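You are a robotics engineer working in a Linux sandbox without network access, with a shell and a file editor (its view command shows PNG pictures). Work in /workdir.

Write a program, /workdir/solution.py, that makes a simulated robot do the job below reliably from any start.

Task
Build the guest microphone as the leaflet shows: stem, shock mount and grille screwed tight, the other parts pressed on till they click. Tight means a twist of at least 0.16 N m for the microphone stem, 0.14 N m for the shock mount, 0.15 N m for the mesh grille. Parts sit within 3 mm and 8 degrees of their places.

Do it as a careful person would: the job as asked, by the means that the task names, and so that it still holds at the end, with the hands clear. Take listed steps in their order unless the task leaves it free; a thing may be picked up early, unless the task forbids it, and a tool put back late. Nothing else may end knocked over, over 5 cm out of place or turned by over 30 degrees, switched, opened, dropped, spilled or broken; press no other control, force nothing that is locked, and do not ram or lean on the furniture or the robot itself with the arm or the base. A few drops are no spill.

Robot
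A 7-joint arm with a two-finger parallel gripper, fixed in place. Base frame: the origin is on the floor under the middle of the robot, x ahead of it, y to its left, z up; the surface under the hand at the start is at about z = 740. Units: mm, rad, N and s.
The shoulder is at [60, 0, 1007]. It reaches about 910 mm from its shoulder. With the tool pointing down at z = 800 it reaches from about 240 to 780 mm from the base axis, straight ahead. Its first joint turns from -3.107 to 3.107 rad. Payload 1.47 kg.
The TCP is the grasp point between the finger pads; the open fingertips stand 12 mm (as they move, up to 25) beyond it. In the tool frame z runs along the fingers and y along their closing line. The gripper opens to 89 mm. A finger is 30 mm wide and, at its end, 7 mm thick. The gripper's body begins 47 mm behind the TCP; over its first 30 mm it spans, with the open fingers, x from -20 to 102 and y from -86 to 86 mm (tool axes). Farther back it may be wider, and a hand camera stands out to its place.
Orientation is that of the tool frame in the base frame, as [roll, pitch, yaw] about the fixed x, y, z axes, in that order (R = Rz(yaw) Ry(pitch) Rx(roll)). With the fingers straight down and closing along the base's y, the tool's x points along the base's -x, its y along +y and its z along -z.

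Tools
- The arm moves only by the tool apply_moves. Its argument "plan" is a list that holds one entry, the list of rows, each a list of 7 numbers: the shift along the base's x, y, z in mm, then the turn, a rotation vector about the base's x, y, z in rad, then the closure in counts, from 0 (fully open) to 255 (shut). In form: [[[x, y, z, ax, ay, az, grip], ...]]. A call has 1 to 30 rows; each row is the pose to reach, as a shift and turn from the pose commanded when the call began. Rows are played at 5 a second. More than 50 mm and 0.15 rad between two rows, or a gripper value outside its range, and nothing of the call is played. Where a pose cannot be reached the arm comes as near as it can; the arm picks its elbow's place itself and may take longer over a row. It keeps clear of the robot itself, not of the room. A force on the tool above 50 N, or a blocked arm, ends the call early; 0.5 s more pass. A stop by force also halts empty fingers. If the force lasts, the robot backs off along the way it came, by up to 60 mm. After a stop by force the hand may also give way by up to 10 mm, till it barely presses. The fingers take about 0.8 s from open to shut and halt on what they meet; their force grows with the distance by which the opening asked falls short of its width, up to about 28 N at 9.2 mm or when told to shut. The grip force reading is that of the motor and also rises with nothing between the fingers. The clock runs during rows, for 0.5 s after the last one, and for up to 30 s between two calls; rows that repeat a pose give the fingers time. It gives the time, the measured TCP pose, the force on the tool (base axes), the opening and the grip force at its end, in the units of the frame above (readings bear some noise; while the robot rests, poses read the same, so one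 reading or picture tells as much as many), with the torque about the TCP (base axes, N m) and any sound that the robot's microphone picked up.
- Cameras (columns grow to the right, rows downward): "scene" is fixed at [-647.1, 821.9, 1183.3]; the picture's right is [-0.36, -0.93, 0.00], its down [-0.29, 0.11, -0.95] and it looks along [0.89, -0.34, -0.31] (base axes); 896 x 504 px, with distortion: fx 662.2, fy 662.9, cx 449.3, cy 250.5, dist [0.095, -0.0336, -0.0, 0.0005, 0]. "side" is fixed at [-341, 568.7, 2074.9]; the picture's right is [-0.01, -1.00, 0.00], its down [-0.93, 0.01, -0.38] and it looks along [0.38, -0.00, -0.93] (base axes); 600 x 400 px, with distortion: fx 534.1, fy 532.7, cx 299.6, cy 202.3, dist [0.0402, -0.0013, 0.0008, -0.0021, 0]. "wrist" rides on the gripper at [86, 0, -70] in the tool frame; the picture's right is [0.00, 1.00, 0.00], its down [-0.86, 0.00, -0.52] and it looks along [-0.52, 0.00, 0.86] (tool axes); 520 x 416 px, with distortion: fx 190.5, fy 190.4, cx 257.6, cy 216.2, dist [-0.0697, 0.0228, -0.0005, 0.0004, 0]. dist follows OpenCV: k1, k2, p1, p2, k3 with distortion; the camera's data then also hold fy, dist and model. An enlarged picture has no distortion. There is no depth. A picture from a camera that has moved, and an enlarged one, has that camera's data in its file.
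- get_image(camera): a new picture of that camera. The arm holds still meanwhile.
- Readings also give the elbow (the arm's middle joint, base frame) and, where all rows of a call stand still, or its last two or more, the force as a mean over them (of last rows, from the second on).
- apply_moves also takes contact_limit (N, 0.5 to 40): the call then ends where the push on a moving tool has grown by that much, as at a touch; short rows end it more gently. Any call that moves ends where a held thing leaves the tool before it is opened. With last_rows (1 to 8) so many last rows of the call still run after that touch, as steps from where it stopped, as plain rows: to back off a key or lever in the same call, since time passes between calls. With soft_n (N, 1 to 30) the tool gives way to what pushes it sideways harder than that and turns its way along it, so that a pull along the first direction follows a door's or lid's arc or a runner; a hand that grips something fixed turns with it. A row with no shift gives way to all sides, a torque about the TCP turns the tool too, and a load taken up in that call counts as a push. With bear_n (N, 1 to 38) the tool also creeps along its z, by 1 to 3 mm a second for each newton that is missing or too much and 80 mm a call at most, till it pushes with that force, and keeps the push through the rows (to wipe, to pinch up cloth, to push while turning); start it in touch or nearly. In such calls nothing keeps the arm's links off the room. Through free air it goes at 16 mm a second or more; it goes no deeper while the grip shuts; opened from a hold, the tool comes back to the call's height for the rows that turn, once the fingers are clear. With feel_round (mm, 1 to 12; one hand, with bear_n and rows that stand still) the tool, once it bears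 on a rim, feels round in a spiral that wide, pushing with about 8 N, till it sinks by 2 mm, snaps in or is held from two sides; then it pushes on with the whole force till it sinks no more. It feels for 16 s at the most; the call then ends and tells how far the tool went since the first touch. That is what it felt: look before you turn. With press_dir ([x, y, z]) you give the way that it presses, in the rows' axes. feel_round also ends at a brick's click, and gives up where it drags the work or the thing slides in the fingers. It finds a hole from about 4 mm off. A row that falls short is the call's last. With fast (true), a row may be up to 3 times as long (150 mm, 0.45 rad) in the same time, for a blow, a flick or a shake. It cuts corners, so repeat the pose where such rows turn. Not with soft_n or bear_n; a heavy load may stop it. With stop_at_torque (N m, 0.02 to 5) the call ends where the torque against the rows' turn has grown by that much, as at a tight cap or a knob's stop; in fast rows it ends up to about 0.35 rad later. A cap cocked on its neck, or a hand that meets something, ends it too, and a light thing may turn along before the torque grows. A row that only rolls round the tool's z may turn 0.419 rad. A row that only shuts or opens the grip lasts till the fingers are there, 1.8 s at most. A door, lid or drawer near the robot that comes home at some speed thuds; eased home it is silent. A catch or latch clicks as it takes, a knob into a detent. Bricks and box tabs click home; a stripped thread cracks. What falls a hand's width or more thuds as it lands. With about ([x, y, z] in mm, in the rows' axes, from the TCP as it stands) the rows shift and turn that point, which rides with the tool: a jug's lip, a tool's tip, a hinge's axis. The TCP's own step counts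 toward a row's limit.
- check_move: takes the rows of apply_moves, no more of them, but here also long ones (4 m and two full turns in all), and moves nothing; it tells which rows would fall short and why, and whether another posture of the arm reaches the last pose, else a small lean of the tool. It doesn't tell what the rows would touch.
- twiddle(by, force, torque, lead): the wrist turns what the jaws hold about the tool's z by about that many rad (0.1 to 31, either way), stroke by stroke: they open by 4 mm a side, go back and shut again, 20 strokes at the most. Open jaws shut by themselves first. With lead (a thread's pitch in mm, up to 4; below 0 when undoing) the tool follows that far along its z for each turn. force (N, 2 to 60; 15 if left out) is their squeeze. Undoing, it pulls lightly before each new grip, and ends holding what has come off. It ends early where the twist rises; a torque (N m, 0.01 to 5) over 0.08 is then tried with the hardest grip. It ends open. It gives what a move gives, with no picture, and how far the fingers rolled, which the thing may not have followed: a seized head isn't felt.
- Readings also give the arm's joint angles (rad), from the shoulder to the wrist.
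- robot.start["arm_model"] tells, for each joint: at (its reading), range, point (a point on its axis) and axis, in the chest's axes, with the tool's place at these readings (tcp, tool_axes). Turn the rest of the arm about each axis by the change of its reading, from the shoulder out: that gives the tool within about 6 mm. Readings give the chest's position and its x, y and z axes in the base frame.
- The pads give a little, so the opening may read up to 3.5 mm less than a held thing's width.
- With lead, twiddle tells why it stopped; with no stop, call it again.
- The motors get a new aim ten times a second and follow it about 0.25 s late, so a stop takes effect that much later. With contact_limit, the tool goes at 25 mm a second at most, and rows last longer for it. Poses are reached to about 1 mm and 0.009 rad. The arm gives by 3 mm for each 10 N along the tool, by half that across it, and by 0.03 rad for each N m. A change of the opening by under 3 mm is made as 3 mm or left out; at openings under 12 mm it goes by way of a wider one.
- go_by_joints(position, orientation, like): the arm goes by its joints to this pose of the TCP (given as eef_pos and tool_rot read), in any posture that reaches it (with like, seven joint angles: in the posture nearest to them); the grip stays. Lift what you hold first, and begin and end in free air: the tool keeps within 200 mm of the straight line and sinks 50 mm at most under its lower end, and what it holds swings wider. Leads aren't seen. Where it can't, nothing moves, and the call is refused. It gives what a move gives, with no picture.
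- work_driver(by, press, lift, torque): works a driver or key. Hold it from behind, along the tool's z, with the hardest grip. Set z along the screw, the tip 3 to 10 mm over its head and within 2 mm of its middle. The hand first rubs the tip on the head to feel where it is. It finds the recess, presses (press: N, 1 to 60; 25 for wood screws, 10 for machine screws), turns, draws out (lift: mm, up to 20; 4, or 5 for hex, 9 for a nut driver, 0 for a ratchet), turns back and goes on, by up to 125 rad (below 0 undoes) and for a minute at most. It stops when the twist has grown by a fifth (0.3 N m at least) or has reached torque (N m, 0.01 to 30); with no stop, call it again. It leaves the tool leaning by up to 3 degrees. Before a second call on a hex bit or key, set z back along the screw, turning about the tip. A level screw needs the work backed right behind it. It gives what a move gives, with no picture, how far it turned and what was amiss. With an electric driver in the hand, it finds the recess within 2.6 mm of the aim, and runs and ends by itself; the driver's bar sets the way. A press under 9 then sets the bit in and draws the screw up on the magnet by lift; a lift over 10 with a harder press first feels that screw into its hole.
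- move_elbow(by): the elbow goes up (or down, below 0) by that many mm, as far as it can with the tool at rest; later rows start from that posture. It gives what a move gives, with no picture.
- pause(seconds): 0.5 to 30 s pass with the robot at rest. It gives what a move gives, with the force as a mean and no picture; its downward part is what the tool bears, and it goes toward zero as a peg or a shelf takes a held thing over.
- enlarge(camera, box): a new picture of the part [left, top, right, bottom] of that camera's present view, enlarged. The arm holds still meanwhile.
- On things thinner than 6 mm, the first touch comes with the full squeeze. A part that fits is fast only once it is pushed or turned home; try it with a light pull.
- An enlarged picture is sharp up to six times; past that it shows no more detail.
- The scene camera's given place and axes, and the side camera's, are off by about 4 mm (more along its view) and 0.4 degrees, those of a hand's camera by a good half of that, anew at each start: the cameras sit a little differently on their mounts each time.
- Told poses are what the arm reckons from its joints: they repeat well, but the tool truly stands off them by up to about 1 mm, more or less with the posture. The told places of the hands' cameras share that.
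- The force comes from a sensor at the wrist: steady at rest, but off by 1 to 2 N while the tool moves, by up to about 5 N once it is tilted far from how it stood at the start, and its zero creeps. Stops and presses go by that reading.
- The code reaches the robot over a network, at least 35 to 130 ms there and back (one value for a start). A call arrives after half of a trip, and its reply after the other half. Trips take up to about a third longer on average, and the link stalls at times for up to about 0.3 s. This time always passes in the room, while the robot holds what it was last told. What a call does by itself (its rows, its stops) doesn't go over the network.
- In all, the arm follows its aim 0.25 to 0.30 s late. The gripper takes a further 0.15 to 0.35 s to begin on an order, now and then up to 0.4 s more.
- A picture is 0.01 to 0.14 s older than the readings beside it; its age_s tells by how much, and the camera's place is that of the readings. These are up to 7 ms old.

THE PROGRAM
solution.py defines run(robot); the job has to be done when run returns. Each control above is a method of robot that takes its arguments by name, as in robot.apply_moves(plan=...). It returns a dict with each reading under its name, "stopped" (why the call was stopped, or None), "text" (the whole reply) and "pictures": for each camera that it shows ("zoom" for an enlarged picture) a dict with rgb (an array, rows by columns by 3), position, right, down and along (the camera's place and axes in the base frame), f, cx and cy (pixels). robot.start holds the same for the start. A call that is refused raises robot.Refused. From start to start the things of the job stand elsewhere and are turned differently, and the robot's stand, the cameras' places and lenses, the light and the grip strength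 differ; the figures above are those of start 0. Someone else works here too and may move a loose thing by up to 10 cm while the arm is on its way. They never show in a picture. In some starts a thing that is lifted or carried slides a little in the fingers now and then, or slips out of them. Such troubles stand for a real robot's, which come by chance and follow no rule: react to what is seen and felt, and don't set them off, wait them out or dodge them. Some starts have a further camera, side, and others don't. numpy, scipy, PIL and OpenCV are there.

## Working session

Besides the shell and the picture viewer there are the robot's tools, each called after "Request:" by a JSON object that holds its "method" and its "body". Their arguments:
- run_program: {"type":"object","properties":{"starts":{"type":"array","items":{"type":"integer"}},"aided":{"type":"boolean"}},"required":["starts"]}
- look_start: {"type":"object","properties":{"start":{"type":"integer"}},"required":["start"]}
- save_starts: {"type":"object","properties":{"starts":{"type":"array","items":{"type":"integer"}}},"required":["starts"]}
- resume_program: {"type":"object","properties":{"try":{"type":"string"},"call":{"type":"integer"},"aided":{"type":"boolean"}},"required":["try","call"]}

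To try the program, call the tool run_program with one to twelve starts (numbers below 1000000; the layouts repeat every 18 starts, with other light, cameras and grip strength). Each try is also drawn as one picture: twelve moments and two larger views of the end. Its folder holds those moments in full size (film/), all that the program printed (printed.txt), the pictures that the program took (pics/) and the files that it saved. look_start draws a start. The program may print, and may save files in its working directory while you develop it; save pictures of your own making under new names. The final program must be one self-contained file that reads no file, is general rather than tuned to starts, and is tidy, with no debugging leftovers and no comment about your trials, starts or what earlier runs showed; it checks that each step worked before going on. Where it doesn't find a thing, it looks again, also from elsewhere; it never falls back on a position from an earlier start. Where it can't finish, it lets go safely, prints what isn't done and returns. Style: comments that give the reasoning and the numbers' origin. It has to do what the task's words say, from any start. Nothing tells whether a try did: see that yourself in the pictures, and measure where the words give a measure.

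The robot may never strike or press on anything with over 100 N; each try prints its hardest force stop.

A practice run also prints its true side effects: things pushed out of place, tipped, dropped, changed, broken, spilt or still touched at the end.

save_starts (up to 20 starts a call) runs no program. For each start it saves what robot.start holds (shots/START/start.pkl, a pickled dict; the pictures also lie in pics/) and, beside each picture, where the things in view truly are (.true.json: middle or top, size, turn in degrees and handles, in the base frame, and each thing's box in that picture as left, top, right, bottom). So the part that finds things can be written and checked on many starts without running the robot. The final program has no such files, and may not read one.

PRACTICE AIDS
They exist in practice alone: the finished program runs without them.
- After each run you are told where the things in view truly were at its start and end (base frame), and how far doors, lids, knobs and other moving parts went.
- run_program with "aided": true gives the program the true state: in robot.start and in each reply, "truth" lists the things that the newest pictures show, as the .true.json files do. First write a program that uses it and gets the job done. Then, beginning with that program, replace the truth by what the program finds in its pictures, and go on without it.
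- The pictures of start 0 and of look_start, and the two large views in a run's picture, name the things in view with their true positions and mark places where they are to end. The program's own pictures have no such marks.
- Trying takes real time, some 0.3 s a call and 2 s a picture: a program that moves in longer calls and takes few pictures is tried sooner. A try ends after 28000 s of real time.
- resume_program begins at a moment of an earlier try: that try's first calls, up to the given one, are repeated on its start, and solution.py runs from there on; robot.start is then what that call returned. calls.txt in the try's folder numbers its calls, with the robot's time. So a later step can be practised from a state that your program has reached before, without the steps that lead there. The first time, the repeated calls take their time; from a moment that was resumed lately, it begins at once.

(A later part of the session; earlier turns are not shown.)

```bash
cd /workdir; ls; wc -l src/*; cat mk.sh; cat exp.sh; ls runs | tail -20
```

```text
__pycache__
cal.pkl
col.pkl
collect.py
d0.txt
d1.txt
data.py
dev.py
dims.py
dims2.py
e1.py
ed.py
exp.sh
harness.py
lay.py
lg.sh
lib0.py
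meas.py
mk.sh
mont.py
o0.txt
o1.txt
pics
poses.pkl
runs
shots
showdata.py
solution.py
spinfix.py
src
src_bak2
src_bak3
src_bak4
src_bak5
src_bak6
src_pivot_draft
start0
survey.py
t1.py
t10.py
t11.py
t12.out
t12.py
t13.py
t14.py
t15.py
t16.py
t17.py
t18.py
t19.pkl
t19.py
t2.py
t2.txt
t20.pkl
t20.py
t21.py
t22.py
t23.py
t24.py
t25.py
t26.py
t3.py
t4.py
t5.py
t6.py
t7.py
t8.py
t9.py
v
v1.jpg
x1.py
x2.py
x3.py
  109 src/a_geometry.py
  325 src/b_things.py
  330 src/c_arm.py
  306 src/d_vision.py
  329 src/e_eyes.py
  444 src/f_job.py
 1843 total
#!/bin/bash
# mk.sh dev|final
cd /workdir
if [ "$1" = final ]; then cat src/0_head.py src/[a-z]_*.py > solution.py; else cat src/[a-z]_*.py harness.py > solution.py; fi
python -m py_compile solution.py
#!/bin/bash
cd /workdir; cat src/[a-z]_*.py $1 > solution.py; python -m py_compile solution.py
034_start50
035_start52
036_start51
037_start51
038_start51
039_start51
040_start66
040_start67
040_start68
040_start69
040_start70
040_start71
040_start72
041_start73
041_start74
041_start75
041_start76
041_start77
041_start78
041_start79
```

```bash
cd /workdir; cat src/f_job.py
```

```text
# ----------------------------------------------------------------------------------------------
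# The job
# ----------------------------------------------------------------------------------------------

STANDOFF = 70.0  # the hand stops this far back from a grip, to look once more
HOVER = 45.0  # from this far over its entry, a held part does not hide what it goes on
ROLL_LIMIT = 2.7  # strokes stay 0.35 rad short of the last joint's stops
TURNS = 3  # of each thread
# Angles between the fingers and a part's axis, the handiest first. Over 0 the camera is towards
# the part's top; at 65 a lying part is taken with little lean, and stood up with the hand clear.
SLANTS = np.radians([0, -10, -20, -30, 15, 30, 40, 65, 78, 90, -90, 102, -102, 115, 140, 155])


def holds_of(part):
    """Poses that the part may have in the tool frame, each with the width between the pads."""
    for width, waist, spins, reaches in part.grips:
        for slant, reach, higher, spin in product(SLANTS, reaches, (0, 4), spins):
            hold = (pose(UP * (tip_reach(width) - reach)) @ turned(EY, np.pi - slant)
                    @ pose(-UP * (waist + higher)) @ turned(UP, np.pi * spin))
            if part.shape.distance(hold, hand_points(width + 3), 5).min() > 0.5:
                yield hold, width


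def alike(part, frame):
    """The poses in which the part looks as it does in this one."""
    if not part.round:
        return frame[None]
    level = np.cross(UP, axis_of(frame)) @ frame[:3, :3]  # as y lies in a grip from above
    return frame @ turned(UP, np.arctan2(level[1], level[0]) + full_circle(32))


def backed(tools, distances):
    """Each tool pose, drawn back along its fingers by each of the distances."""
    return tools[:, None] @ pose(-np.outer(distances, UP))


def raised(tools, heights):
    return shifted(tools[:, None], np.outer(heights, UP))


def open_hand(width, gap):
    """The hand opened round a width, as far forward as its tips come when they shut on it."""
    opening = width + 2 * gap
    return hand_points(opening) + UP * max(0, tip_reach(width) - tip_reach(opening))


class Builder:
    def __init__(self, robot):
        self.room = Room()
        self.arm = Arm(robot, self.room)
        self.eyes = Eyes(robot, self.arm, self.room)
        self.tries = 0  # to put the part on with the present grip
        self.uses = Counter()  # of each hold, on the present part

    # Planning

    def grip_paths(self, part, hold, width, gap):
        """Ways down to the part for this hold, each ending with the lift."""
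        tools = alike(part, part.pose) @ inv(hold)
        paths = np.concatenate([backed(tools, (STANDOFF, 40, 15, 0)), raised(tools, [STANDOFF])], 1)
        lean = np.pi - tilt_of(tools)
        return self.arm.ranked(paths[lean < 0.9], open_hand(width, gap), gap - 2,
                               merits=-20 * lean[lean < 0.9])

    def seat_paths(self, part, hold, width, spare=2.0):
        """Ways down to the part's place for this hold, each ending with the retreat. Before the
        grip they are planned with room to spare, since the true hold will differ a little."""
        tools = alike(part, self.room.home(part)) @ pose(UP * (part.rest - spare)) @ inv(hold)
        paths = np.concatenate([raised(tools, (part.entry - part.rest + HOVER, 20, 0)),
                                backed(tools, (30, STANDOFF))], 1)
        return self.arm.ranked(paths, open_hand(width, 5), 1.0 + spare, ignore=[part])

    def parking_paths(self, part, hold, width):
        """Ways to set the part down on free board: upright if the hold allows that, else lying
        with its top away from the robot, which is how it is best taken up again."""
        room = self.room

        def paths_to(poses, merits):
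            tools = poses.reshape(-1, 4, 4) @ inv(hold)
            paths = np.concatenate([raised(tools, (STANDOFF, 30, 0)), backed(tools, [STANDOFF])], 1)
            return self.arm.ranked(paths, open_hand(width, 5), 6, ignore=[part], merits=merits)

        def paths_to_spots(turns):
            poses = room.settled(part.shape, outward[:, None] @ stances(part.shape, turns))
            return paths_to(poses, np.repeat(merits[best], poses.shape[1]))

        spots = carry(room.board.pose, grid(np.arange(-240, 241, 40), np.arange(-80, 81, 40), [25]))
        air = room.distance(spots, ignore=[part], horizon=80)
        reach = length(spots[:, :2] - self.arm.kinematics.points[0, :2])
        merits = air.clip(0, 80) / 2 - np.abs(reach - 480) / 10
        best = [index for index in np.argsort(-merits) if air[index] > part.shape.radius + 8][:12]
        outward = pose(spots[best], np.outer(np.arctan2(spots[best, 1], spots[best, 0]), UP))
        if part.round:
            upright = paths_to_spots(turned(UP, full_circle(16)))
        else:  # the pop screen stands only in its holder
            upright = paths_to(room.holder.pose, 0)
        lying = turned(UP, np.linspace(-1.5, 1.5, 7)) @ turned(EY, np.pi / 2)
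        return upright if len(upright) else paths_to_spots(lying[:, None] @ turned(UP, [0, np.pi]))

    def approach(self, part):
        """Opens the hand and brings it before the part, with the handiest hold that can put the
        part on, or else with one that can set it down better. A hold that has twice come to
        nothing is passed over. Gives the grip's pose, the hold and its width."""
        arm = self.arm
        holds = [(hold, width) for hold, width in holds_of(part) if self.uses[hold.tobytes()] < 2]
        # The fingers keep 8 mm from its sides, or as little as 3 where its neighbours crowd it.
        aims = [*product([self.seat_paths], (8, 4.5)), *product([self.parking_paths], (8, 4.5, 3))]
        for (onward, gap), (hold, width) in product(aims, holds):
            paths = self.grip_paths(part, hold, width, gap)
            if len(paths) and len(onward(part, hold, width)):
                arm.set_opening(width + 2 * gap)
                path = arm.go_to_first(paths)
                if path is not None:
                    return path[3], hold, width
        raise Setback("the hand can't get at it")

    # Taking and leaving

    def pick(self, part):
        arm, eyes = self.arm, self.eyes
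        grip, hold, width = self.approach(part)
        part.pose = grip @ hold
        if not eyes.check(part, eyes.look_at(part), (0.7, 0.7, 0.2, 0.005, 0.005, 0.01)):
            raise Setback("it is no longer where it was")
        grip = part.pose @ inv(hold)
        arm.slide(grip @ pose(-UP * (STANDOFF - 10)))
        arm.feel(grip @ pose(-UP * 6))
        if length(place_of(arm.tool) - place_of(grip)) > 9:
            raise Setback("the fingers touched something on the way down")
        arm.feel(grip, pace=2.5)
        arm.set_opening(part.squeeze)
        if not (part.squeeze or width) - 5 < arm.opening < width + 2.5:  # pads give by 3.5 mm
            raise Setback(f"the fingers closed to {arm.opening:.0f} mm instead of on it")
        # The pads have centred it, but along them it is where it was seen.
        off = step_between(hold, inv(arm.tool) @ part.pose) * (1, 0, 1, 0, 1, 0)
        arm.take_hold(part, stepped(hold, off))
        arm.held_width, arm.clicked, self.tries = width, False, 0
        self.uses[hold.tobytes()] += 1
        if not self.lift():
            raise Setback("it is caught on something")

    def lift(self):
        """Raises the held part by 40 mm, pulling only lightly; tells whether it came. From its
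        place, where it may sit askew, it comes off along its axis."""
        arm, start, part = self.arm, self.arm.tool, self.arm.held
        way = axis_of(part.pose) if self.room.near_home(part) and tilt_of(part.pose) < 0.6 else UP
        return not (arm.feel(shifted(start, way * 6), pace=1.5, force=6)
                    or arm.feel(shifted(start, way * 40), force=8))

    def let_go(self):
        """Opens the fingers by 5 mm a side and draws them back along their length."""
        arm = self.arm
        arm.held = None
        arm.set_opening(max(arm.held_width, arm.opening) + 10)
        arm.slide(arm.tool @ pose(-UP * STANDOFF))

    def park(self, part):
        """Sets the held part down on the board."""
        arm = self.arm
        path = arm.go_to_first(self.parking_paths(part, arm.hold, arm.held_width))
        if path is None:
            raise Setback("there is no room to set it down")
        place = path[2] @ arm.hold
        self.eyes.check_hold([self.eyes.look_at(part)])
        tool = place @ inv(arm.hold)
        arm.slide(shifted(tool, UP * (STANDOFF - 10)))
        if not arm.feel(shifted(tool, UP * 8)):
            arm.feel(shifted(tool, -UP * 6), pace=1.5)
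        if not part.round and tilt_of(place) < 0.5 and self.above(tool) > part.entry / 2:
            self.hop(part, tool)  # it has missed the holder's slot
        self.let_go()

    # Putting a part on

    def sight_seat(self, part, whole_foot):
        """Measures, in the same pictures, the held part and what it is to go on. Gives the tool's
        pose in which the part is home."""
        room, eyes = self.room, self.eyes
        ends = np.stack([place_of(room.home(part)) + UP * part.entry, place_of(part.pose)])
        close = eyes.zoom(ends.mean(0), length(ends[1] - ends[0]) / 3 + 32)
        if not eyes.check_hold([close, eyes.look_at(part)]):
            raise Setback("it does not sit in the fingers as it was taken")
        if whole_foot:
            if not eyes.check(room.foot, eyes.look_at(room.foot), 2 * LEVEL_SPREAD, if_hidden=True):
                eyes.in_doubt = True
                raise Setback("the foot is no longer where it was")
            room.place_foot(room.foot.pose)
        # The nearest edges tell best where the mouth is: from the bottom up, shift the foot to
        # agree with each thing on it.
        for below in map(copy, [room.foot, *(room.built if part.round else [])][-3:]):
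            before = place_of(below.pose)
            eyes.check(below, close, (2, 2, 0, 0, 0, 0))
            room.place_foot(shifted(room.foot.pose, place_of(below.pose) - before))
        homes = alike(part, room.home(part))
        home = homes[np.argmin(length(step_between(part.pose, homes)[:, 3:]))]
        return home @ inv(self.arm.hold)

    def above(self, tool):
        """How far the hand is over this pose."""
        return self.arm.tool[2, 3] - tool[2, 3]

    def insert(self, part):
        """Lowers the held part onto its stud or into its socket, as far as it goes by itself."""
        arm = self.arm
        self.tries += 1
        if arm.go_to_first(self.seat_paths(part, arm.hold, arm.held_width, 0)) is None:
            raise Setback("there is no way to its place")
        for height, whole_foot in ((12, True), (3, False)):
            tool = self.sight_seat(part, whole_foot)
            change = step_between(arm.tool, tool)
            if length(change[:2]) > 15 or length(change[3:]) > 0.2:  # more than the plan allows for
                raise Setback("it has shifted in the fingers")
            arm.slide(shifted(tool, UP * (part.entry + height)))
        arm.slide(shifted(tool, UP * (part.entry + 3)))  # once more, to take up the arm's play
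        if part.squeeze:
            # Squeezed, the foam binds on the grille's dome; let go, it slides down by itself.
            with suppress(Slipped):
                arm.feel(shifted(tool, UP * (part.entry - 14)), pace=1.0, force=2.5)
            self.let_go()
            part.pose = shifted(self.room.home(part), UP * part.rest)
        elif not (self.lower(part, tool) or (self.rub if part.round else self.hop)(part, tool)):
            raise Setback("it did not go on")

    def lower(self, part, tool):
        """Lowers the part towards the tool's pose till it touches; tells whether it went in."""
        if not self.arm.feel(shifted(tool, -UP * 4), pace=1.5):
            self.eyes.in_doubt = True
            raise Setback("it met nothing where its place was")
        return self.above(tool) < part.rest + 2.5  # rims lie 4.5 mm or more over the rest

    def rub(self, part, tool):
        """Searches on from a rim; tells whether the part went in. Mostly it hangs on the mouth's
        chamfer, where a yielding push is enough and a spiral would only drag the foot about."""
        arm, rim = self.arm, self.above(tool)
        for force, manner in ((4, {"soft_n": 1}), (8, {"feel_round": 4})):
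            arm.bear(force, 7, **manner)
            height = self.above(tool)
            arm.relax(force)
            if height < part.rest + (4.5 if rim - height > 2.5 else 2.5):
                return True
        return False

    def hop(self, part, tool):
        """Rubbing would swing the pop screen in the fingers, so it hops from spot to spot of a
        spiral. They lie 1 mm apart, for a slot with 0.5 mm to spare on each side."""
        rim = self.above(tool)
        for count in range(1, 16):
            aim = shifted(tool, turned(UP, 2.4 * count)[:3, 0] * 0.55 * np.sqrt(count))
            self.arm.slide(shifted(aim, UP * (rim + 2)))
            if self.lower(part, aim) or rim - self.above(tool) > part.entry / 2:
                return True
        return False

    def is_on(self, part):
        """Whether the part is on its place, fast or not. Its height is seen to about 3 mm. The
        foam may hang askew on the grille; a touch from above then lets it drop."""
        off = place_of(part.pose) - place_of(self.room.home(part))
        aside, highest, tilt = (6, part.entry, 0.3) if part.squeeze else (4, part.rest + 3.5, 0.14)
        return length(off[:2]) < aside and -5 < off[2] < highest and tilt_of(part.pose) < tilt

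    def confirm(self, part):
        view = self.eyes.look_at(part)
        if not (self.eyes.check(part, view, (0.7, 0.7, 1.5, 0.01, 0.01, 0.01)) and self.is_on(part)):
            self.eyes.in_doubt |= not part.squeeze  # the work on it may have shifted the foot
            raise Setback("it is not to be seen on its place")

    def come_over(self, part, opening, tips):
        """Brings the fingers over a part that is on its place, along its axis, and checks that it
        is there. Gives the tool's pose with the fingertips at a height over its underside."""
        arm = self.arm
        place = place_of(part.pose) + UP * (tips + tip_reach(opening))
        tools = pose(place, np.outer(full_circle(16), UP)) @ HAND_DOWN
        arm.set_opening(opening)
        path = arm.go_to_first(
            arm.ranked(raised(tools, (STANDOFF, 30, 0)), hand_points(opening), 2, ignore=[part]))
        if path is None:
            raise Setback("the hand can't get over it")
        before = place_of(part.pose)
        self.confirm(part)
        return shifted(path[-1], (place_of(part.pose) - before) * (1, 1, 0))

    # Making it fast

    def free_roll(self, part, width):
        """The widest range of the last joint through which the hand can roll where it is."""
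        arm = self.arm
        angles = np.linspace(-ROLL_LIMIT, ROLL_LIMIT, 37)
        tools = arm.tool @ turned(UP, angles - arm.joints[6])
        joints = np.tile(arm.joints, (len(angles), 1))
        free = arm.gaps(tools, joints, hand_points(width + 10), [part])[0].min(1) > 2
        here = np.argmin(np.abs(angles - arm.joints[6]))
        run = angles[free & (np.cumsum(~free) == np.cumsum(~free)[here])]
        if len(run) < 6:
            raise Setback("there is no room to turn it")
        return run[0], run[-1]

    def roll(self, angle, pace, lead=0.0, **options):
        """Rolls the hand clockwise, following a thread down; tells whether a stop ended that."""
        count = int(np.ceil(abs(angle) / pace))
        angles = np.arange(1, count + 1) / count * angle
        return self.arm.play(np.outer(angles, [0, 0, -lead / (2 * np.pi), 0, 0, -1]), **options)

    def screw(self, part):
        """Turns the part home, stroke by stroke, and on till the twist is well over the mark."""
        arm, width, tips = self.arm, part.grips[0].width, part.grips[0].waist - 12
        if arm.held and tilt_of(arm.hold) > np.pi - 0.1:
            arm.held = None
        else:
            if arm.held:
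                self.let_go()
            if arm.feel(self.come_over(part, width + 12, tips + 1)):
                raise Setback("the fingers touched something on the way down")
        first, last = self.free_roll(part, width)
        axis, arm.held_width = place_of(arm.tool) * (1, 1, 0), width
        turned_by, creep, twists = 0.0, 0, [0.0]
        while turned_by < 2 * np.pi * (TURNS + 2):
            arm.set_opening(width + 10)
            while arm.joints[6] > first + 0.15:
                self.roll(max(first - arm.joints[6], -2.9), 0.4)
            left = max(0, TURNS - turned_by / (2 * np.pi)) * part.lead
            height = self.room.home(part)[2, 3] + left + tips + tip_reach(width)
            arm.slide(pose(axis + UP * height, UP * (heading_of(arm.tool) + np.pi)) @ HAND_DOWN)
            unloaded = arm.reply["moment"][2]
            arm.set_opening(0)
            if abs(arm.opening - width) > 4:
                raise Setback("it is not between the fingers")
            while arm.joints[6] < last - 0.1:
                start, heading = arm.joints[6], heading_of(arm.tool)
                if creep:  # the twist rises over a third of a radian, up to a hard stop
                    self.roll(0.035, 1, part.lead)
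                    creep -= 1
                elif self.roll(min(last - start, 2.9), 0.4 if turned_by < 13 else 0.1, part.lead,
                               stop_at_torque=0.08):
                    creep = 8
                turned_by += wrapped(heading - heading_of(arm.tool))
                twists.append(arm.reply["moment"][2] - unloaded)
                if twists[-1] > 0.07:
                    creep = 4
                # Readings scatter by about 0.02 N m, hence two of them and a third to spare.
                if min(twists[-2:]) > 1.35 * part.twist or twists[-1] > 2.5 * part.twist:
                    self.let_go()
                    return
        raise Setback("it turns without getting tight")

    def bear_down(self, travel):
        """Presses ever harder, up to the most that a push fit needs, till the part clicks or the
        hand has sunk by the travel."""
        arm, top = self.arm, self.arm.tool[2, 3]
        for force in (6, 11, 16, 21, 26, 31):
            arm.bear(force, 7, soft_n=1)
            if arm.clicked or top - arm.tool[2, 3] > travel:
                break
        arm.relax(force)

    def press(self, part):
        """Presses the part home: in the grip or, if it slides in that, with the fingertips."""
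        arm = self.arm
        if arm.held:
            arm.held = None
            self.bear_down(part.rest + 1)
            self.let_go()
        if not arm.clicked:
            tool = self.come_over(part, part.pin, part.crown)
            depth = part.pose[2, 3] - self.room.home(part)[2, 3]
            if not arm.feel(shifted(tool, UP * 6)):
                arm.feel(shifted(tool, -UP * (depth + 5)), pace=1.5)
            self.bear_down(depth + 8)
            arm.slide(shifted(arm.tool, UP * STANDOFF))
        if not arm.clicked:
            raise Setback("it did not click")

    # The whole

    def advance(self, part):
        """Takes the part as far as it can be taken in one go; tells whether it is home."""
        arm = self.arm
        if self.eyes.in_doubt:
            self.eyes.survey()
        if not arm.held:
            self.eyes.locate(part)
            if not self.is_on(part):
                self.pick(part)
        if arm.held:
            if self.tries >= 2 or not len(self.seat_paths(part, arm.hold, arm.held_width, 0)):
                self.park(part)
                return False
            self.insert(part)
        if part.twist:
            self.screw(part)
        else:
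            self.press(part)
        part.pose = self.room.home(part)
        self.confirm(part)
        return True

    def back_off(self):
        """Gets clear after a setback: with the part, unless that is gone or caught."""
        arm, part = self.arm, self.arm.held
        with suppress(Setback):
            if part and self.lift():
                # The opening does not tell whether the foam is still there.
                if not part.squeeze or self.eyes.check_hold([self.eyes.look_at(part)]):
                    return
            arm.held = None
            arm.set_opening(arm.opening + 12)
            arm.feel(arm.tool @ pose(-UP * 45), force=10)

    def retire(self):
        """Sets down what is still held, and takes the hand clear."""
        for _ in range(3):
            with suppress(Setback):
                if self.arm.held:
                    self.park(self.arm.held)
                self.arm.feel(shifted(self.arm.tool, UP * 40), force=10)
                return

    def install(self, part):
        self.arm.clicked = False
        self.uses.clear()
        for attempt in range(12):
            self.eyes.in_doubt |= attempt % 4 == 3 and not self.arm.held
            try:
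                if self.advance(part):
                    self.room.built.append(part)
                    self.room.place_foot(self.room.foot.pose)
                    return
            except Setback as setback:
                print(f"{part.name}: {setback}")
                self.back_off()
        raise Setback(f"the {part.name} could not be put on")


def run(robot):
    builder = Builder(robot)
    try:
        for part in builder.room.parts:
            builder.install(part)
    except Setback as setback:
        print(f"Stopped: {setback}.")
    builder.retire()
    missing = [part.name for part in builder.room.parts if part not in builder.room.built]
    print(f"Not done: {', '.join(missing)}." if missing else "The microphone is built.")
```

```bash
cd /workdir; cat src/a_geometry.py src/b_things.py
```

```text
from collections import Counter, namedtuple
from contextlib import suppress
from copy import copy
from dataclasses import dataclass
from functools import cached_property
from itertools import product

import cv2
import numpy as np
from numpy.linalg import inv
from scipy.spatial.transform import Rotation


class Setback(Exception):
    """A step did not work out; the caller may look again and retry."""


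class Cramped(Setback):
    """The arm stopped short of the robot's own body."""


class Slipped(Setback):
    """The part has left the fingers."""


# ----------------------------------------------------------------------------------------------
# Poses: 4 x 4 matrices in mm, one or a stack of them
# ----------------------------------------------------------------------------------------------

EX, EY, UP = np.eye(3)


def pose(position=(0, 0, 0), turn=(0, 0, 0)):
    """The pose at a position, turned by a rotation vector."""
    position, turn = np.broadcast_arrays(np.asarray(position, float), np.asarray(turn, float))
    result = np.zeros(position.shape[:-1] + (4, 4))
    matrices = Rotation.from_rotvec(np.array(turn).reshape(-1, 3)).as_matrix()
    result[..., :3, :3] = matrices.reshape(turn.shape + (3,))
    result[..., :3, 3] = position
    result[..., 3, 3] = 1
    return result


def turned(axis, angles):
    return pose(turn=np.multiply.outer(angles, axis))


def shifted(frame, shift):
    return pose(shift) @ frame


def place_of(frame):
    return frame[..., :3, 3]


def axis_of(frame):
    return frame[..., :3, 2]


def heading_of(frame):
    return np.arctan2(frame[..., 1, 0], frame[..., 0, 0])


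def tilt_of(frame):
    return np.arccos(np.clip(frame[..., 2, 2], -1, 1))


def carry(frame, points):
    """Points given in a frame (or in each of a stack of frames), in the frame's parent."""
    return points @ np.swapaxes(frame[..., :3, :3], -1, -2) + frame[..., None, :3, 3]


def step_between(start, end):
    """Shift and rotation vector, in the base's axes, that lead from one pose to another."""
    turn = end[..., :3, :3] @ np.swapaxes(start[..., :3, :3], -1, -2)
    vector = Rotation.from_matrix(turn.reshape(-1, 3, 3)).as_rotvec().reshape(turn.shape[:-1])
    return np.concatenate([place_of(end) - place_of(start), vector], axis=-1)


def stepped(start, step):
    result = pose(turn=step[..., 3:]) @ start
    result[..., :3, 3] = place_of(start) + step[..., :3]
    return result


def length(vectors):
    return np.linalg.norm(vectors, axis=-1)


def unit(vectors):
    return vectors / np.maximum(length(vectors), 1e-9)[..., None]


def wrapped(angles):
    return (angles + np.pi) % (2 * np.pi) - np.pi


def full_circle(count):
    return np.arange(count) * 2 * np.pi / count


def grid(*axes):
    return np.stack(np.meshgrid(*axes, indexing="ij"), axis=-1).reshape(-1, len(axes))


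def midpoints(span, spacing):
    """Evenly spread fractions of a span, about one for each spacing."""
    count = max(1, round(span / spacing))
    return (np.arange(count) + 0.5) / count


# ----------------------------------------------------------------------------------------------
# Shapes: one description serves to see a thing and to keep clear of it
# ----------------------------------------------------------------------------------------------

BOARD, WOOD, STEEL, BLACK, GREY, WHITE, BLUE, GOLD, ORANGE, CAVITY = range(10)


class Loft:
    """A rectangular core (none, for a round thing), swept up z with a changing radius round it.

    The profile lists (radius, height, colour of the surface that ends there), from the middle of
    the underside to the middle of the top. A hole is drawn as a dark disc over its mouth.
    """

    def __init__(self, profile, core=(0, 0), at=(0, 0, 0), turn=(0, 0, 0)):
        self.frame, self.core = pose(at, turn), np.array(core, float)
        self.corners = np.array([(0, profile[0][1])] + [corner[:2] for corner in profile], float)
        self.colours = [corner[2] for corner in profile]
        self.inner, self.outward = self._ring()
        along = unit(np.diff(self.corners, axis=0))
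        self.normals = [self.outward * rise - UP * spread for spread, rise in along]

    def moved(self, shift):
        other = copy(self)
        other.frame = shifted(self.frame, shift)
        return other

    def _ring(self):
        """Points round the core, and the outward direction at each."""
        inner, angles = [], []
        signs = np.array([[1, 1], [-1, 1], [-1, -1], [1, -1], [1, 1]])
        for quarter, (here, onward) in enumerate(zip(signs * self.core, signs[1:] * self.core)):
            side = np.linspace(here, onward, int(length(onward - here) / 2) + 1)[1:]
            inner += [here] * 17 + list(side)
            angles += list(quarter + np.arange(17) / 16) + [quarter + 1] * len(side)
        angles, flat = np.array(angles) * np.pi / 2, np.zeros(len(angles))
        return np.c_[inner, flat], np.c_[np.cos(angles), np.sin(angles), flat]

    def _rim(self, index):
        radius, height = self.corners[index]
        return self.inner * (radius > 0) + self.outward * radius + UP * height

    def _rows(self, band, spacing):
        low, high = self._rim(band), self._rim(band + 1)
        return [low + (high - low) * t for t in midpoints(length(high - low).max(), spacing)]

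    @staticmethod
    def _thinned(row, spacing):
        along = np.append(0, np.cumsum(length(np.diff(row, axis=0))))
        return np.searchsorted(along, midpoints(along[-1], spacing) * along[-1])

    def _placed(self, points, directions, *numbers):
        columns = [carry(self.frame, points)] + [d @ self.frame[:3, :3].T for d in directions]
        return np.column_stack(columns + [np.broadcast_to(n, len(points)) for n in numbers])

    def spots(self, spacing):
        """Surface samples as rows of point, normal, colour and area."""
        for band, colour in enumerate(self.colours):
            rows = self._rows(band, spacing)
            width = length(self._rim(band + 1) - self._rim(band)).mean() / len(rows)
            for row in rows:
                keep = self._thinned(row, spacing)
                area = width * length(np.diff(row, axis=0)).sum() / len(keep)
                yield self._placed(row[keep], [self.normals[band][keep]], colour, area)

    def edges(self, spacing):
        """Edge samples as rows of point, tangent, the two faces' normals, and whether the edge
        shows as a line when it is not on the outline."""
        for index in range(1, len(self.colours)):
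            rim, below, above = self._rim(index), self.normals[index - 1], self.normals[index]
            keep = self._thinned(rim, min(spacing, 0.35 * (self.corners[index, 0] + self.core[0])))
            marked = self.colours[index - 1] != self.colours[index] or below[0] @ above[0] < 0.3
            tangents = np.cross(UP, self.outward[keep])
            yield self._placed(rim[keep], [tangents, below[keep], above[keep]], marked)
        for band, normals in enumerate(self.normals):
            if self.corners[band + 1, 1] - self.corners[band, 1] > 2.5:  # a wall can be an outline
                bends = length(np.roll(normals, -1, axis=0) - normals) > 1e-6
                tangents = unit(self._rim(band + 1) - self._rim(band))[bends]
                faces = [normals[bends], np.roll(normals, -1, axis=0)[bends]]
                for row in self._rows(band, spacing):
                    yield self._placed(row[bends], [tangents, *faces], False)

    def distance(self, points):
        """Distance from the solid, below zero inside it."""
        local = carry(inv(self.frame), points)
        beyond = np.abs(local[:, :2]) - self.core
        radial = length(np.maximum(beyond, 0)) + np.minimum(beyond.max(1), 0)
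        least = np.full(len(points), np.inf)
        for (r0, z0), (r1, z1) in zip(self.corners, self.corners[1:]):
            if z1 > z0:
                height = np.clip(local[:, 2], z0, z1)
                aside = radial - np.interp(height, (z0, z1), (r0, r1))
                over = local[:, 2] - height
                least = np.minimum(least, np.where(over, np.hypot(aside.clip(0), over), aside))
        return least


def block(size, colour, top=None, **placing):
    """A box that stands on its origin."""
    profile = [(0.2, 0, colour), (0.2, size[2], colour), (0, size[2], top or colour)]
    return Loft(profile, core=np.array(size[:2]) / 2 - 0.2, **placing)


def farthest_out(points):
    """The points that stand out in some direction; they span the outline from any side."""
    directions = np.random.default_rng(0).normal(size=(400, 3))
    return np.unique(points[np.argmax(directions @ points.T, axis=1)], axis=0)


class Shape:
    def __init__(self, *lofts, spacing=2.5):
        self.lofts = lofts
        spots = np.concatenate([row for loft in lofts for row in loft.spots(spacing)])
        outside = spots[:, :3] + 0.3 * spots[:, 3:6]  # leave out what another piece covers
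        spots = spots[np.min([loft.distance(outside) for loft in lofts], axis=0) > 0]
        # 300 spots, drawn by area, are enough to score a pose by its colours.
        draw = np.random.default_rng(0).choice(len(spots), 300, p=spots[:, 7] / spots[:, 7].sum())
        self.spots, self.normals = spots[draw, :3], spots[draw, 3:6]
        self.colours = spots[draw, 6].astype(int)
        edges = [np.concatenate(list(loft.edges(spacing))) for loft in lofts]
        self.hulls = [farthest_out(rows[:, :3]) for rows in edges]
        edges = np.concatenate(edges)
        self.edges, self.tangents, self.before, self.after = np.split(edges[:, :12], 4, axis=1)
        self.marked = edges[:, 12] > 0
        self.centre = (self.edges.min(0) + self.edges.max(0)) / 2
        self.radius = length(self.edges - self.centre).max()
        self.extremes = farthest_out(self.edges)

    def distance(self, frame, points, horizon):
        """Distance of points from the shape; beyond the horizon, from the ball round it."""
        local = carry(inv(frame), points.reshape(-1, 3))
        least = length(local - self.centre) - self.radius
        near = least < horizon
        least[near] = np.min([loft.distance(local[near]) for loft in self.lofts], axis=0)
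        return least.reshape(points.shape[:-1])


# ----------------------------------------------------------------------------------------------
# The things. Sizes in mm are measured from close pictures.
# ----------------------------------------------------------------------------------------------

TABLE_Z = 740.0
BOARD_Z = 746.0
BOARD_SIZE = np.array([580.0, 260.0])
STUD_AT = np.array([28.0, 0.0, 0.0])  # on the foot
SOCKET_AT = np.array([-48.0, 0.0, 0.0])

BOARD_SHAPE = Shape(block((*BOARD_SIZE, BOARD_Z - TABLE_Z), BOARD), spacing=8)
HOLDER_SHAPE = Shape(block((32, 40, 16), GREY))
LEAFLET_SHAPE = Shape(block((420, 306, 1), WHITE, at=(0, 76.5, 132.5), turn=EX * np.pi / 3),
                      spacing=8)
FOOT_SHAPE = Shape(
    Loft([(24, 0, BLACK), (26, 4, BLACK), (26, 15, BLACK), (25, 18, BLACK), (0, 18, GREY)],
         core=(54, 26)),
    block((18, 26, 16), BLACK, top=WHITE, at=SOCKET_AT + UP * 18),
    block((4.7, 12.8, 0.05), WHITE, top=BLACK, at=SOCKET_AT + UP * 34),
    Loft([(3.75, 18, STEEL), (3.75, 28, STEEL), (3, 29, STEEL), (0, 29, WHITE)], at=STUD_AT))
STEM_SHAPE = Shape(Loft([
    (15, 0, STEEL), (15, 19.5, STEEL), (8, 19.5, STEEL), (8, 56, STEEL), (11, 56, STEEL),
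    (11, 60, STEEL), (3.75, 60, STEEL), (3.75, 70, STEEL), (0, 70, STEEL)]))
MOUNT_SHAPE = Shape(Loft([
    (15, 0, BLACK), (15, 14, BLACK), (29, 14, BLACK), (29, 43, BLACK), (28, 44, BLACK),
    (23, 44, GREY), (0, 44, BLACK)]))
BODY_SHAPE = Shape(Loft([
    (19, 0, BLUE), (21, 2, BLUE), (21, 34, BLUE), (21, 36, STEEL), (21, 71, BLUE), (21, 80, STEEL),
    (17.5, 80, BLUE), (17.5, 87, STEEL), (3.5, 87, STEEL), (3.5, 95, GOLD), (0, 95, GOLD)]))
CAPSULE_SHAPE = Shape(Loft([
    (4, 0, BLACK), (11, 0, GOLD), (11.5, 0.5, GOLD), (11.5, 21, GOLD), (10.5, 22, GOLD),
    (9, 22, GOLD), (0, 22, WHITE)]), spacing=1.8)
GRILLE_SHAPE = Shape(Loft([
    (18, 0, BLACK), (21, 0, STEEL), (21, 8, STEEL), (21.5, 39, GREY), (19.5, 45, STEEL),
    (0, 46, WHITE)]))
FOAM_SHAPE = Shape(Loft([
    (22, 0, CAVITY), (26.7, 0, ORANGE), (28.7, 2, ORANGE), (28.7, 45, ORANGE), (28, 50, ORANGE),
    (25.7, 54.5, ORANGE), (19, 57.3, ORANGE), (0, 58, ORANGE)]))
SCREEN_SHAPE = Shape(
    block((4, 12, 16), STEEL),
    block((12.5, 16, 26.5), BLACK, at=UP * 16),
    Loft([(2.75, 42.5, STEEL), (2.75, 142, STEEL), (0, 142, STEEL)]),
    Loft([(35, -4, GREY), (39, -4, BLACK), (40, -3, BLACK), (40, 3, BLACK), (39, 4, BLACK),
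          (35, 4, BLACK), (0, 4, GREY)], at=UP * 182, turn=EY * np.pi / 2))


def stances(shape, *turns):
    """The shape turned in these ways, with its middle at the origin."""
    return np.concatenate([np.reshape(turn, (-1, 4, 4)) for turn in turns]) @ pose(-shape.centre)


@dataclass(eq=False)
class Thing:
    name: str
    shape: Shape
    stances: np.ndarray = None  # the ways in which it may be found resting, in the board's axes
    blob: float = 0.0  # radius of the patch of its colours that it makes from above
    shake: tuple = (4, 4, 3, 0.12, 0.12, 0.12)  # how far off (mm, rad) a guess at its pose may be
    pose: np.ndarray = None  # None while its place is not known

    @property
    def centre(self):
        return carry(self.pose, self.shape.centre[None])[0]


# A way to take a part: the width between the pads, the height on its axis at which they take it,
# the turns about that axis (in half turns; at 0 they close along its y), and how far the
# fingertips may reach past that point.
Grip = namedtuple("Grip", "width waist spins reaches", defaults=((0,), (12, 8.5, 5, 2.5)))


@dataclass(eq=False)
class Part(Thing):
    seat: np.ndarray = None  # where the middle of its underside belongs, on the foot
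    entry: float = 0.0  # how far over that it first meets what it goes on
    rest: float = 0.0  # how far over it the part comes to rest, till it is screwed or pressed
    grips: tuple = ()  # the first is the usual one, the others are for when it lies awkwardly
    round: bool = True
    twist: float = 0.0  # that makes it tight (N m); none for a part that clicks
    lead: float = 0.0  # of its thread
    crown: float = 0.0  # the height of the face on which fingertips can press it
    pin: float = 0.0  # the room that they leave between them there
    squeeze: float = 0.0  # the opening that holds it; shut for all but the soft foam


def round_part(name, shape, blob, seat, **facts):
    """A part that may stand, lean over an edge of the board, stand on its head or lie."""
    quarters, sixteenths = turned(UP, full_circle(4)), turned(UP, full_circle(16))
    turns = (np.eye(4), quarters @ turned(EY, 0.25), turned(EY, np.pi),
             sixteenths @ turned(EY, np.pi / 2))
    return Part(name, shape, stances(shape, *turns), blob, seat=STUD_AT + UP * seat, **facts)


def make_parts():
    """The parts in the leaflet's order. Pads reach 12 mm past the waist, which leaves the
    fingertips 4 mm or more short of what the part goes on."""
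    return [
        round_part("microphone stem", STEM_SHAPE, 18, seat=18, entry=11, rest=4.5,
                   grips=(Grip(30, 16), Grip(16, 38)), twist=0.16, lead=1.25),
        round_part("shock mount", MOUNT_SHAPE, 29, seat=78, entry=10, rest=4.5,
                   grips=(Grip(58, 24),), twist=0.14, lead=1.25),
        round_part("microphone body", BODY_SHAPE, 28, seat=96, entry=26, rest=2,
                   grips=(Grip(42, 58), Grip(42, 40), Grip(42, 20)), crown=87, pin=16),
        round_part("microphone capsule", CAPSULE_SHAPE, 12, seat=183, entry=8, rest=3,
                   grips=(Grip(23, 16),), crown=22),
        round_part("mesh grille", GRILLE_SHAPE, 21, seat=176, entry=29, rest=3.5,
                   grips=(Grip(43, 26),), twist=0.15, lead=1.0),
        round_part("foam cover", FOAM_SHAPE, 29, seat=178.5, entry=43.5, rest=2,
                   grips=(Grip(58, 42),), crown=58, squeeze=50),
        # It is taken by the faces of its disc or, if it has fallen flat, by the sides of its plug.
        Part("pop screen", SCREEN_SHAPE, stances(SCREEN_SHAPE, turned(UP, full_circle(24)[:12])),
             18, (4, 4, 0.5, 0.01, 0.01, 0.15), seat=SOCKET_AT + UP * 18.5, entry=15.5, rest=3,
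             grips=(Grip(8, 206, (0.5, -0.5)), Grip(17, 31, (0, 1), (4, 1, -2))), round=False,
             crown=222),
    ]


CELL = 4.0  # of the maps from above, which cover all that the arm can reach
MAP_CORNER = np.array([-900.0, -900.0])
MAP = np.pad(grid(*[np.arange(480) * CELL] * 2) + MAP_CORNER, [(0, 0), (0, 1)]).reshape(480, 480, 3)
CLUTTER_Z = TABLE_Z + 110  # unknown things count as this high; a heap of cloth is about 90


class Room:
    """Where things are believed to be."""

    def __init__(self):
        self.board = Thing("work board", BOARD_SHAPE)
        self.foot = Thing("microphone foot", FOOT_SHAPE)
        self.leaflet = Thing("leaflet", LEAFLET_SHAPE,
                             stances(LEAFLET_SHAPE, turned(UP, np.linspace(-0.6, 0.6, 11))), 0,
                             (15, 15, 0, 0, 0, 0.08))
        self.holder = Thing("pop screen's holder", HOLDER_SHAPE)
        # Lying flat, it is placed by the patch that its plug makes, and turned to suit the disc.
        flat = turned(UP, full_circle(72)) @ turned(EY, np.pi / 2) @ pose(-UP * 26)
        self.fallen_screen = Thing("pop screen", SCREEN_SHAPE, flat, 11, (2, 2, 2, 0.02, 0.02, 0.02))
        self.parts = make_parts()
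        self.built = []  # the parts that are home
        self.clutter = np.full(MAP.shape[:2], 1000.0)  # distance from anything unknown

    def known(self, but=()):
        things = [self.foot, self.leaflet, self.holder, *self.parts]
        return [thing for thing in things if thing.pose is not None and thing not in but]

    def home(self, part):
        return self.foot.pose @ pose(part.seat)

    def near_home(self, part):
        return length((part.centre - place_of(self.home(part)))[:2]) < 30

    def place_foot(self, frame):
        self.foot.pose = frame
        for part in self.built:
            part.pose = None if frame is None else self.home(part)

    def assembly(self):
        """The foot with all that is built on it, as one thing to look for."""
        shape = Shape(*FOOT_SHAPE.lofts,
                      *[loft.moved(part.seat) for part in self.built for loft in part.shape.lofts])
        return Thing(self.foot.name, shape, stances(shape, turned(UP, full_circle(24))), 55,
                     (10, 10, 0, 0, 0, 0.15))

    def on_board(self, points):
        """Points in the board's frame: x along it, y away from the robot."""
        return carry(inv(self.board.pose), points.reshape(-1, 3)).reshape(points.shape)

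    def beyond_board(self, points):
        """How far points lie outside the board's edge; below zero over the board."""
        return (np.abs(self.on_board(points)[..., :2]) - BOARD_SIZE / 2).max(-1)

    def height(self, points):
        """Of points over the table or the board."""
        return points[..., 2] - np.where(self.beyond_board(points) < 0, BOARD_Z, TABLE_Z)

    def settled(self, shape, poses):
        """The poses, raised or lowered till the shape rests on the table or the board."""
        return shifted(poses, -self.height(carry(poses, shape.extremes)).min(-1)[..., None] * UP)

    def distance(self, points, ignore=(), horizon=30):
        """Distance of points from the nearest thing that stands on the table or the board."""
        cells = ((points[..., :2] - MAP_CORNER) / CELL).round().astype(int).clip(0, len(MAP) - 1)
        least = np.hypot(self.clutter[cells[..., 0], cells[..., 1]],
                         (points[..., 2] - CLUTTER_Z).clip(0))
        for thing in self.known(ignore):
            least = np.minimum(least, thing.shape.distance(thing.pose, points, horizon))
        return least
```

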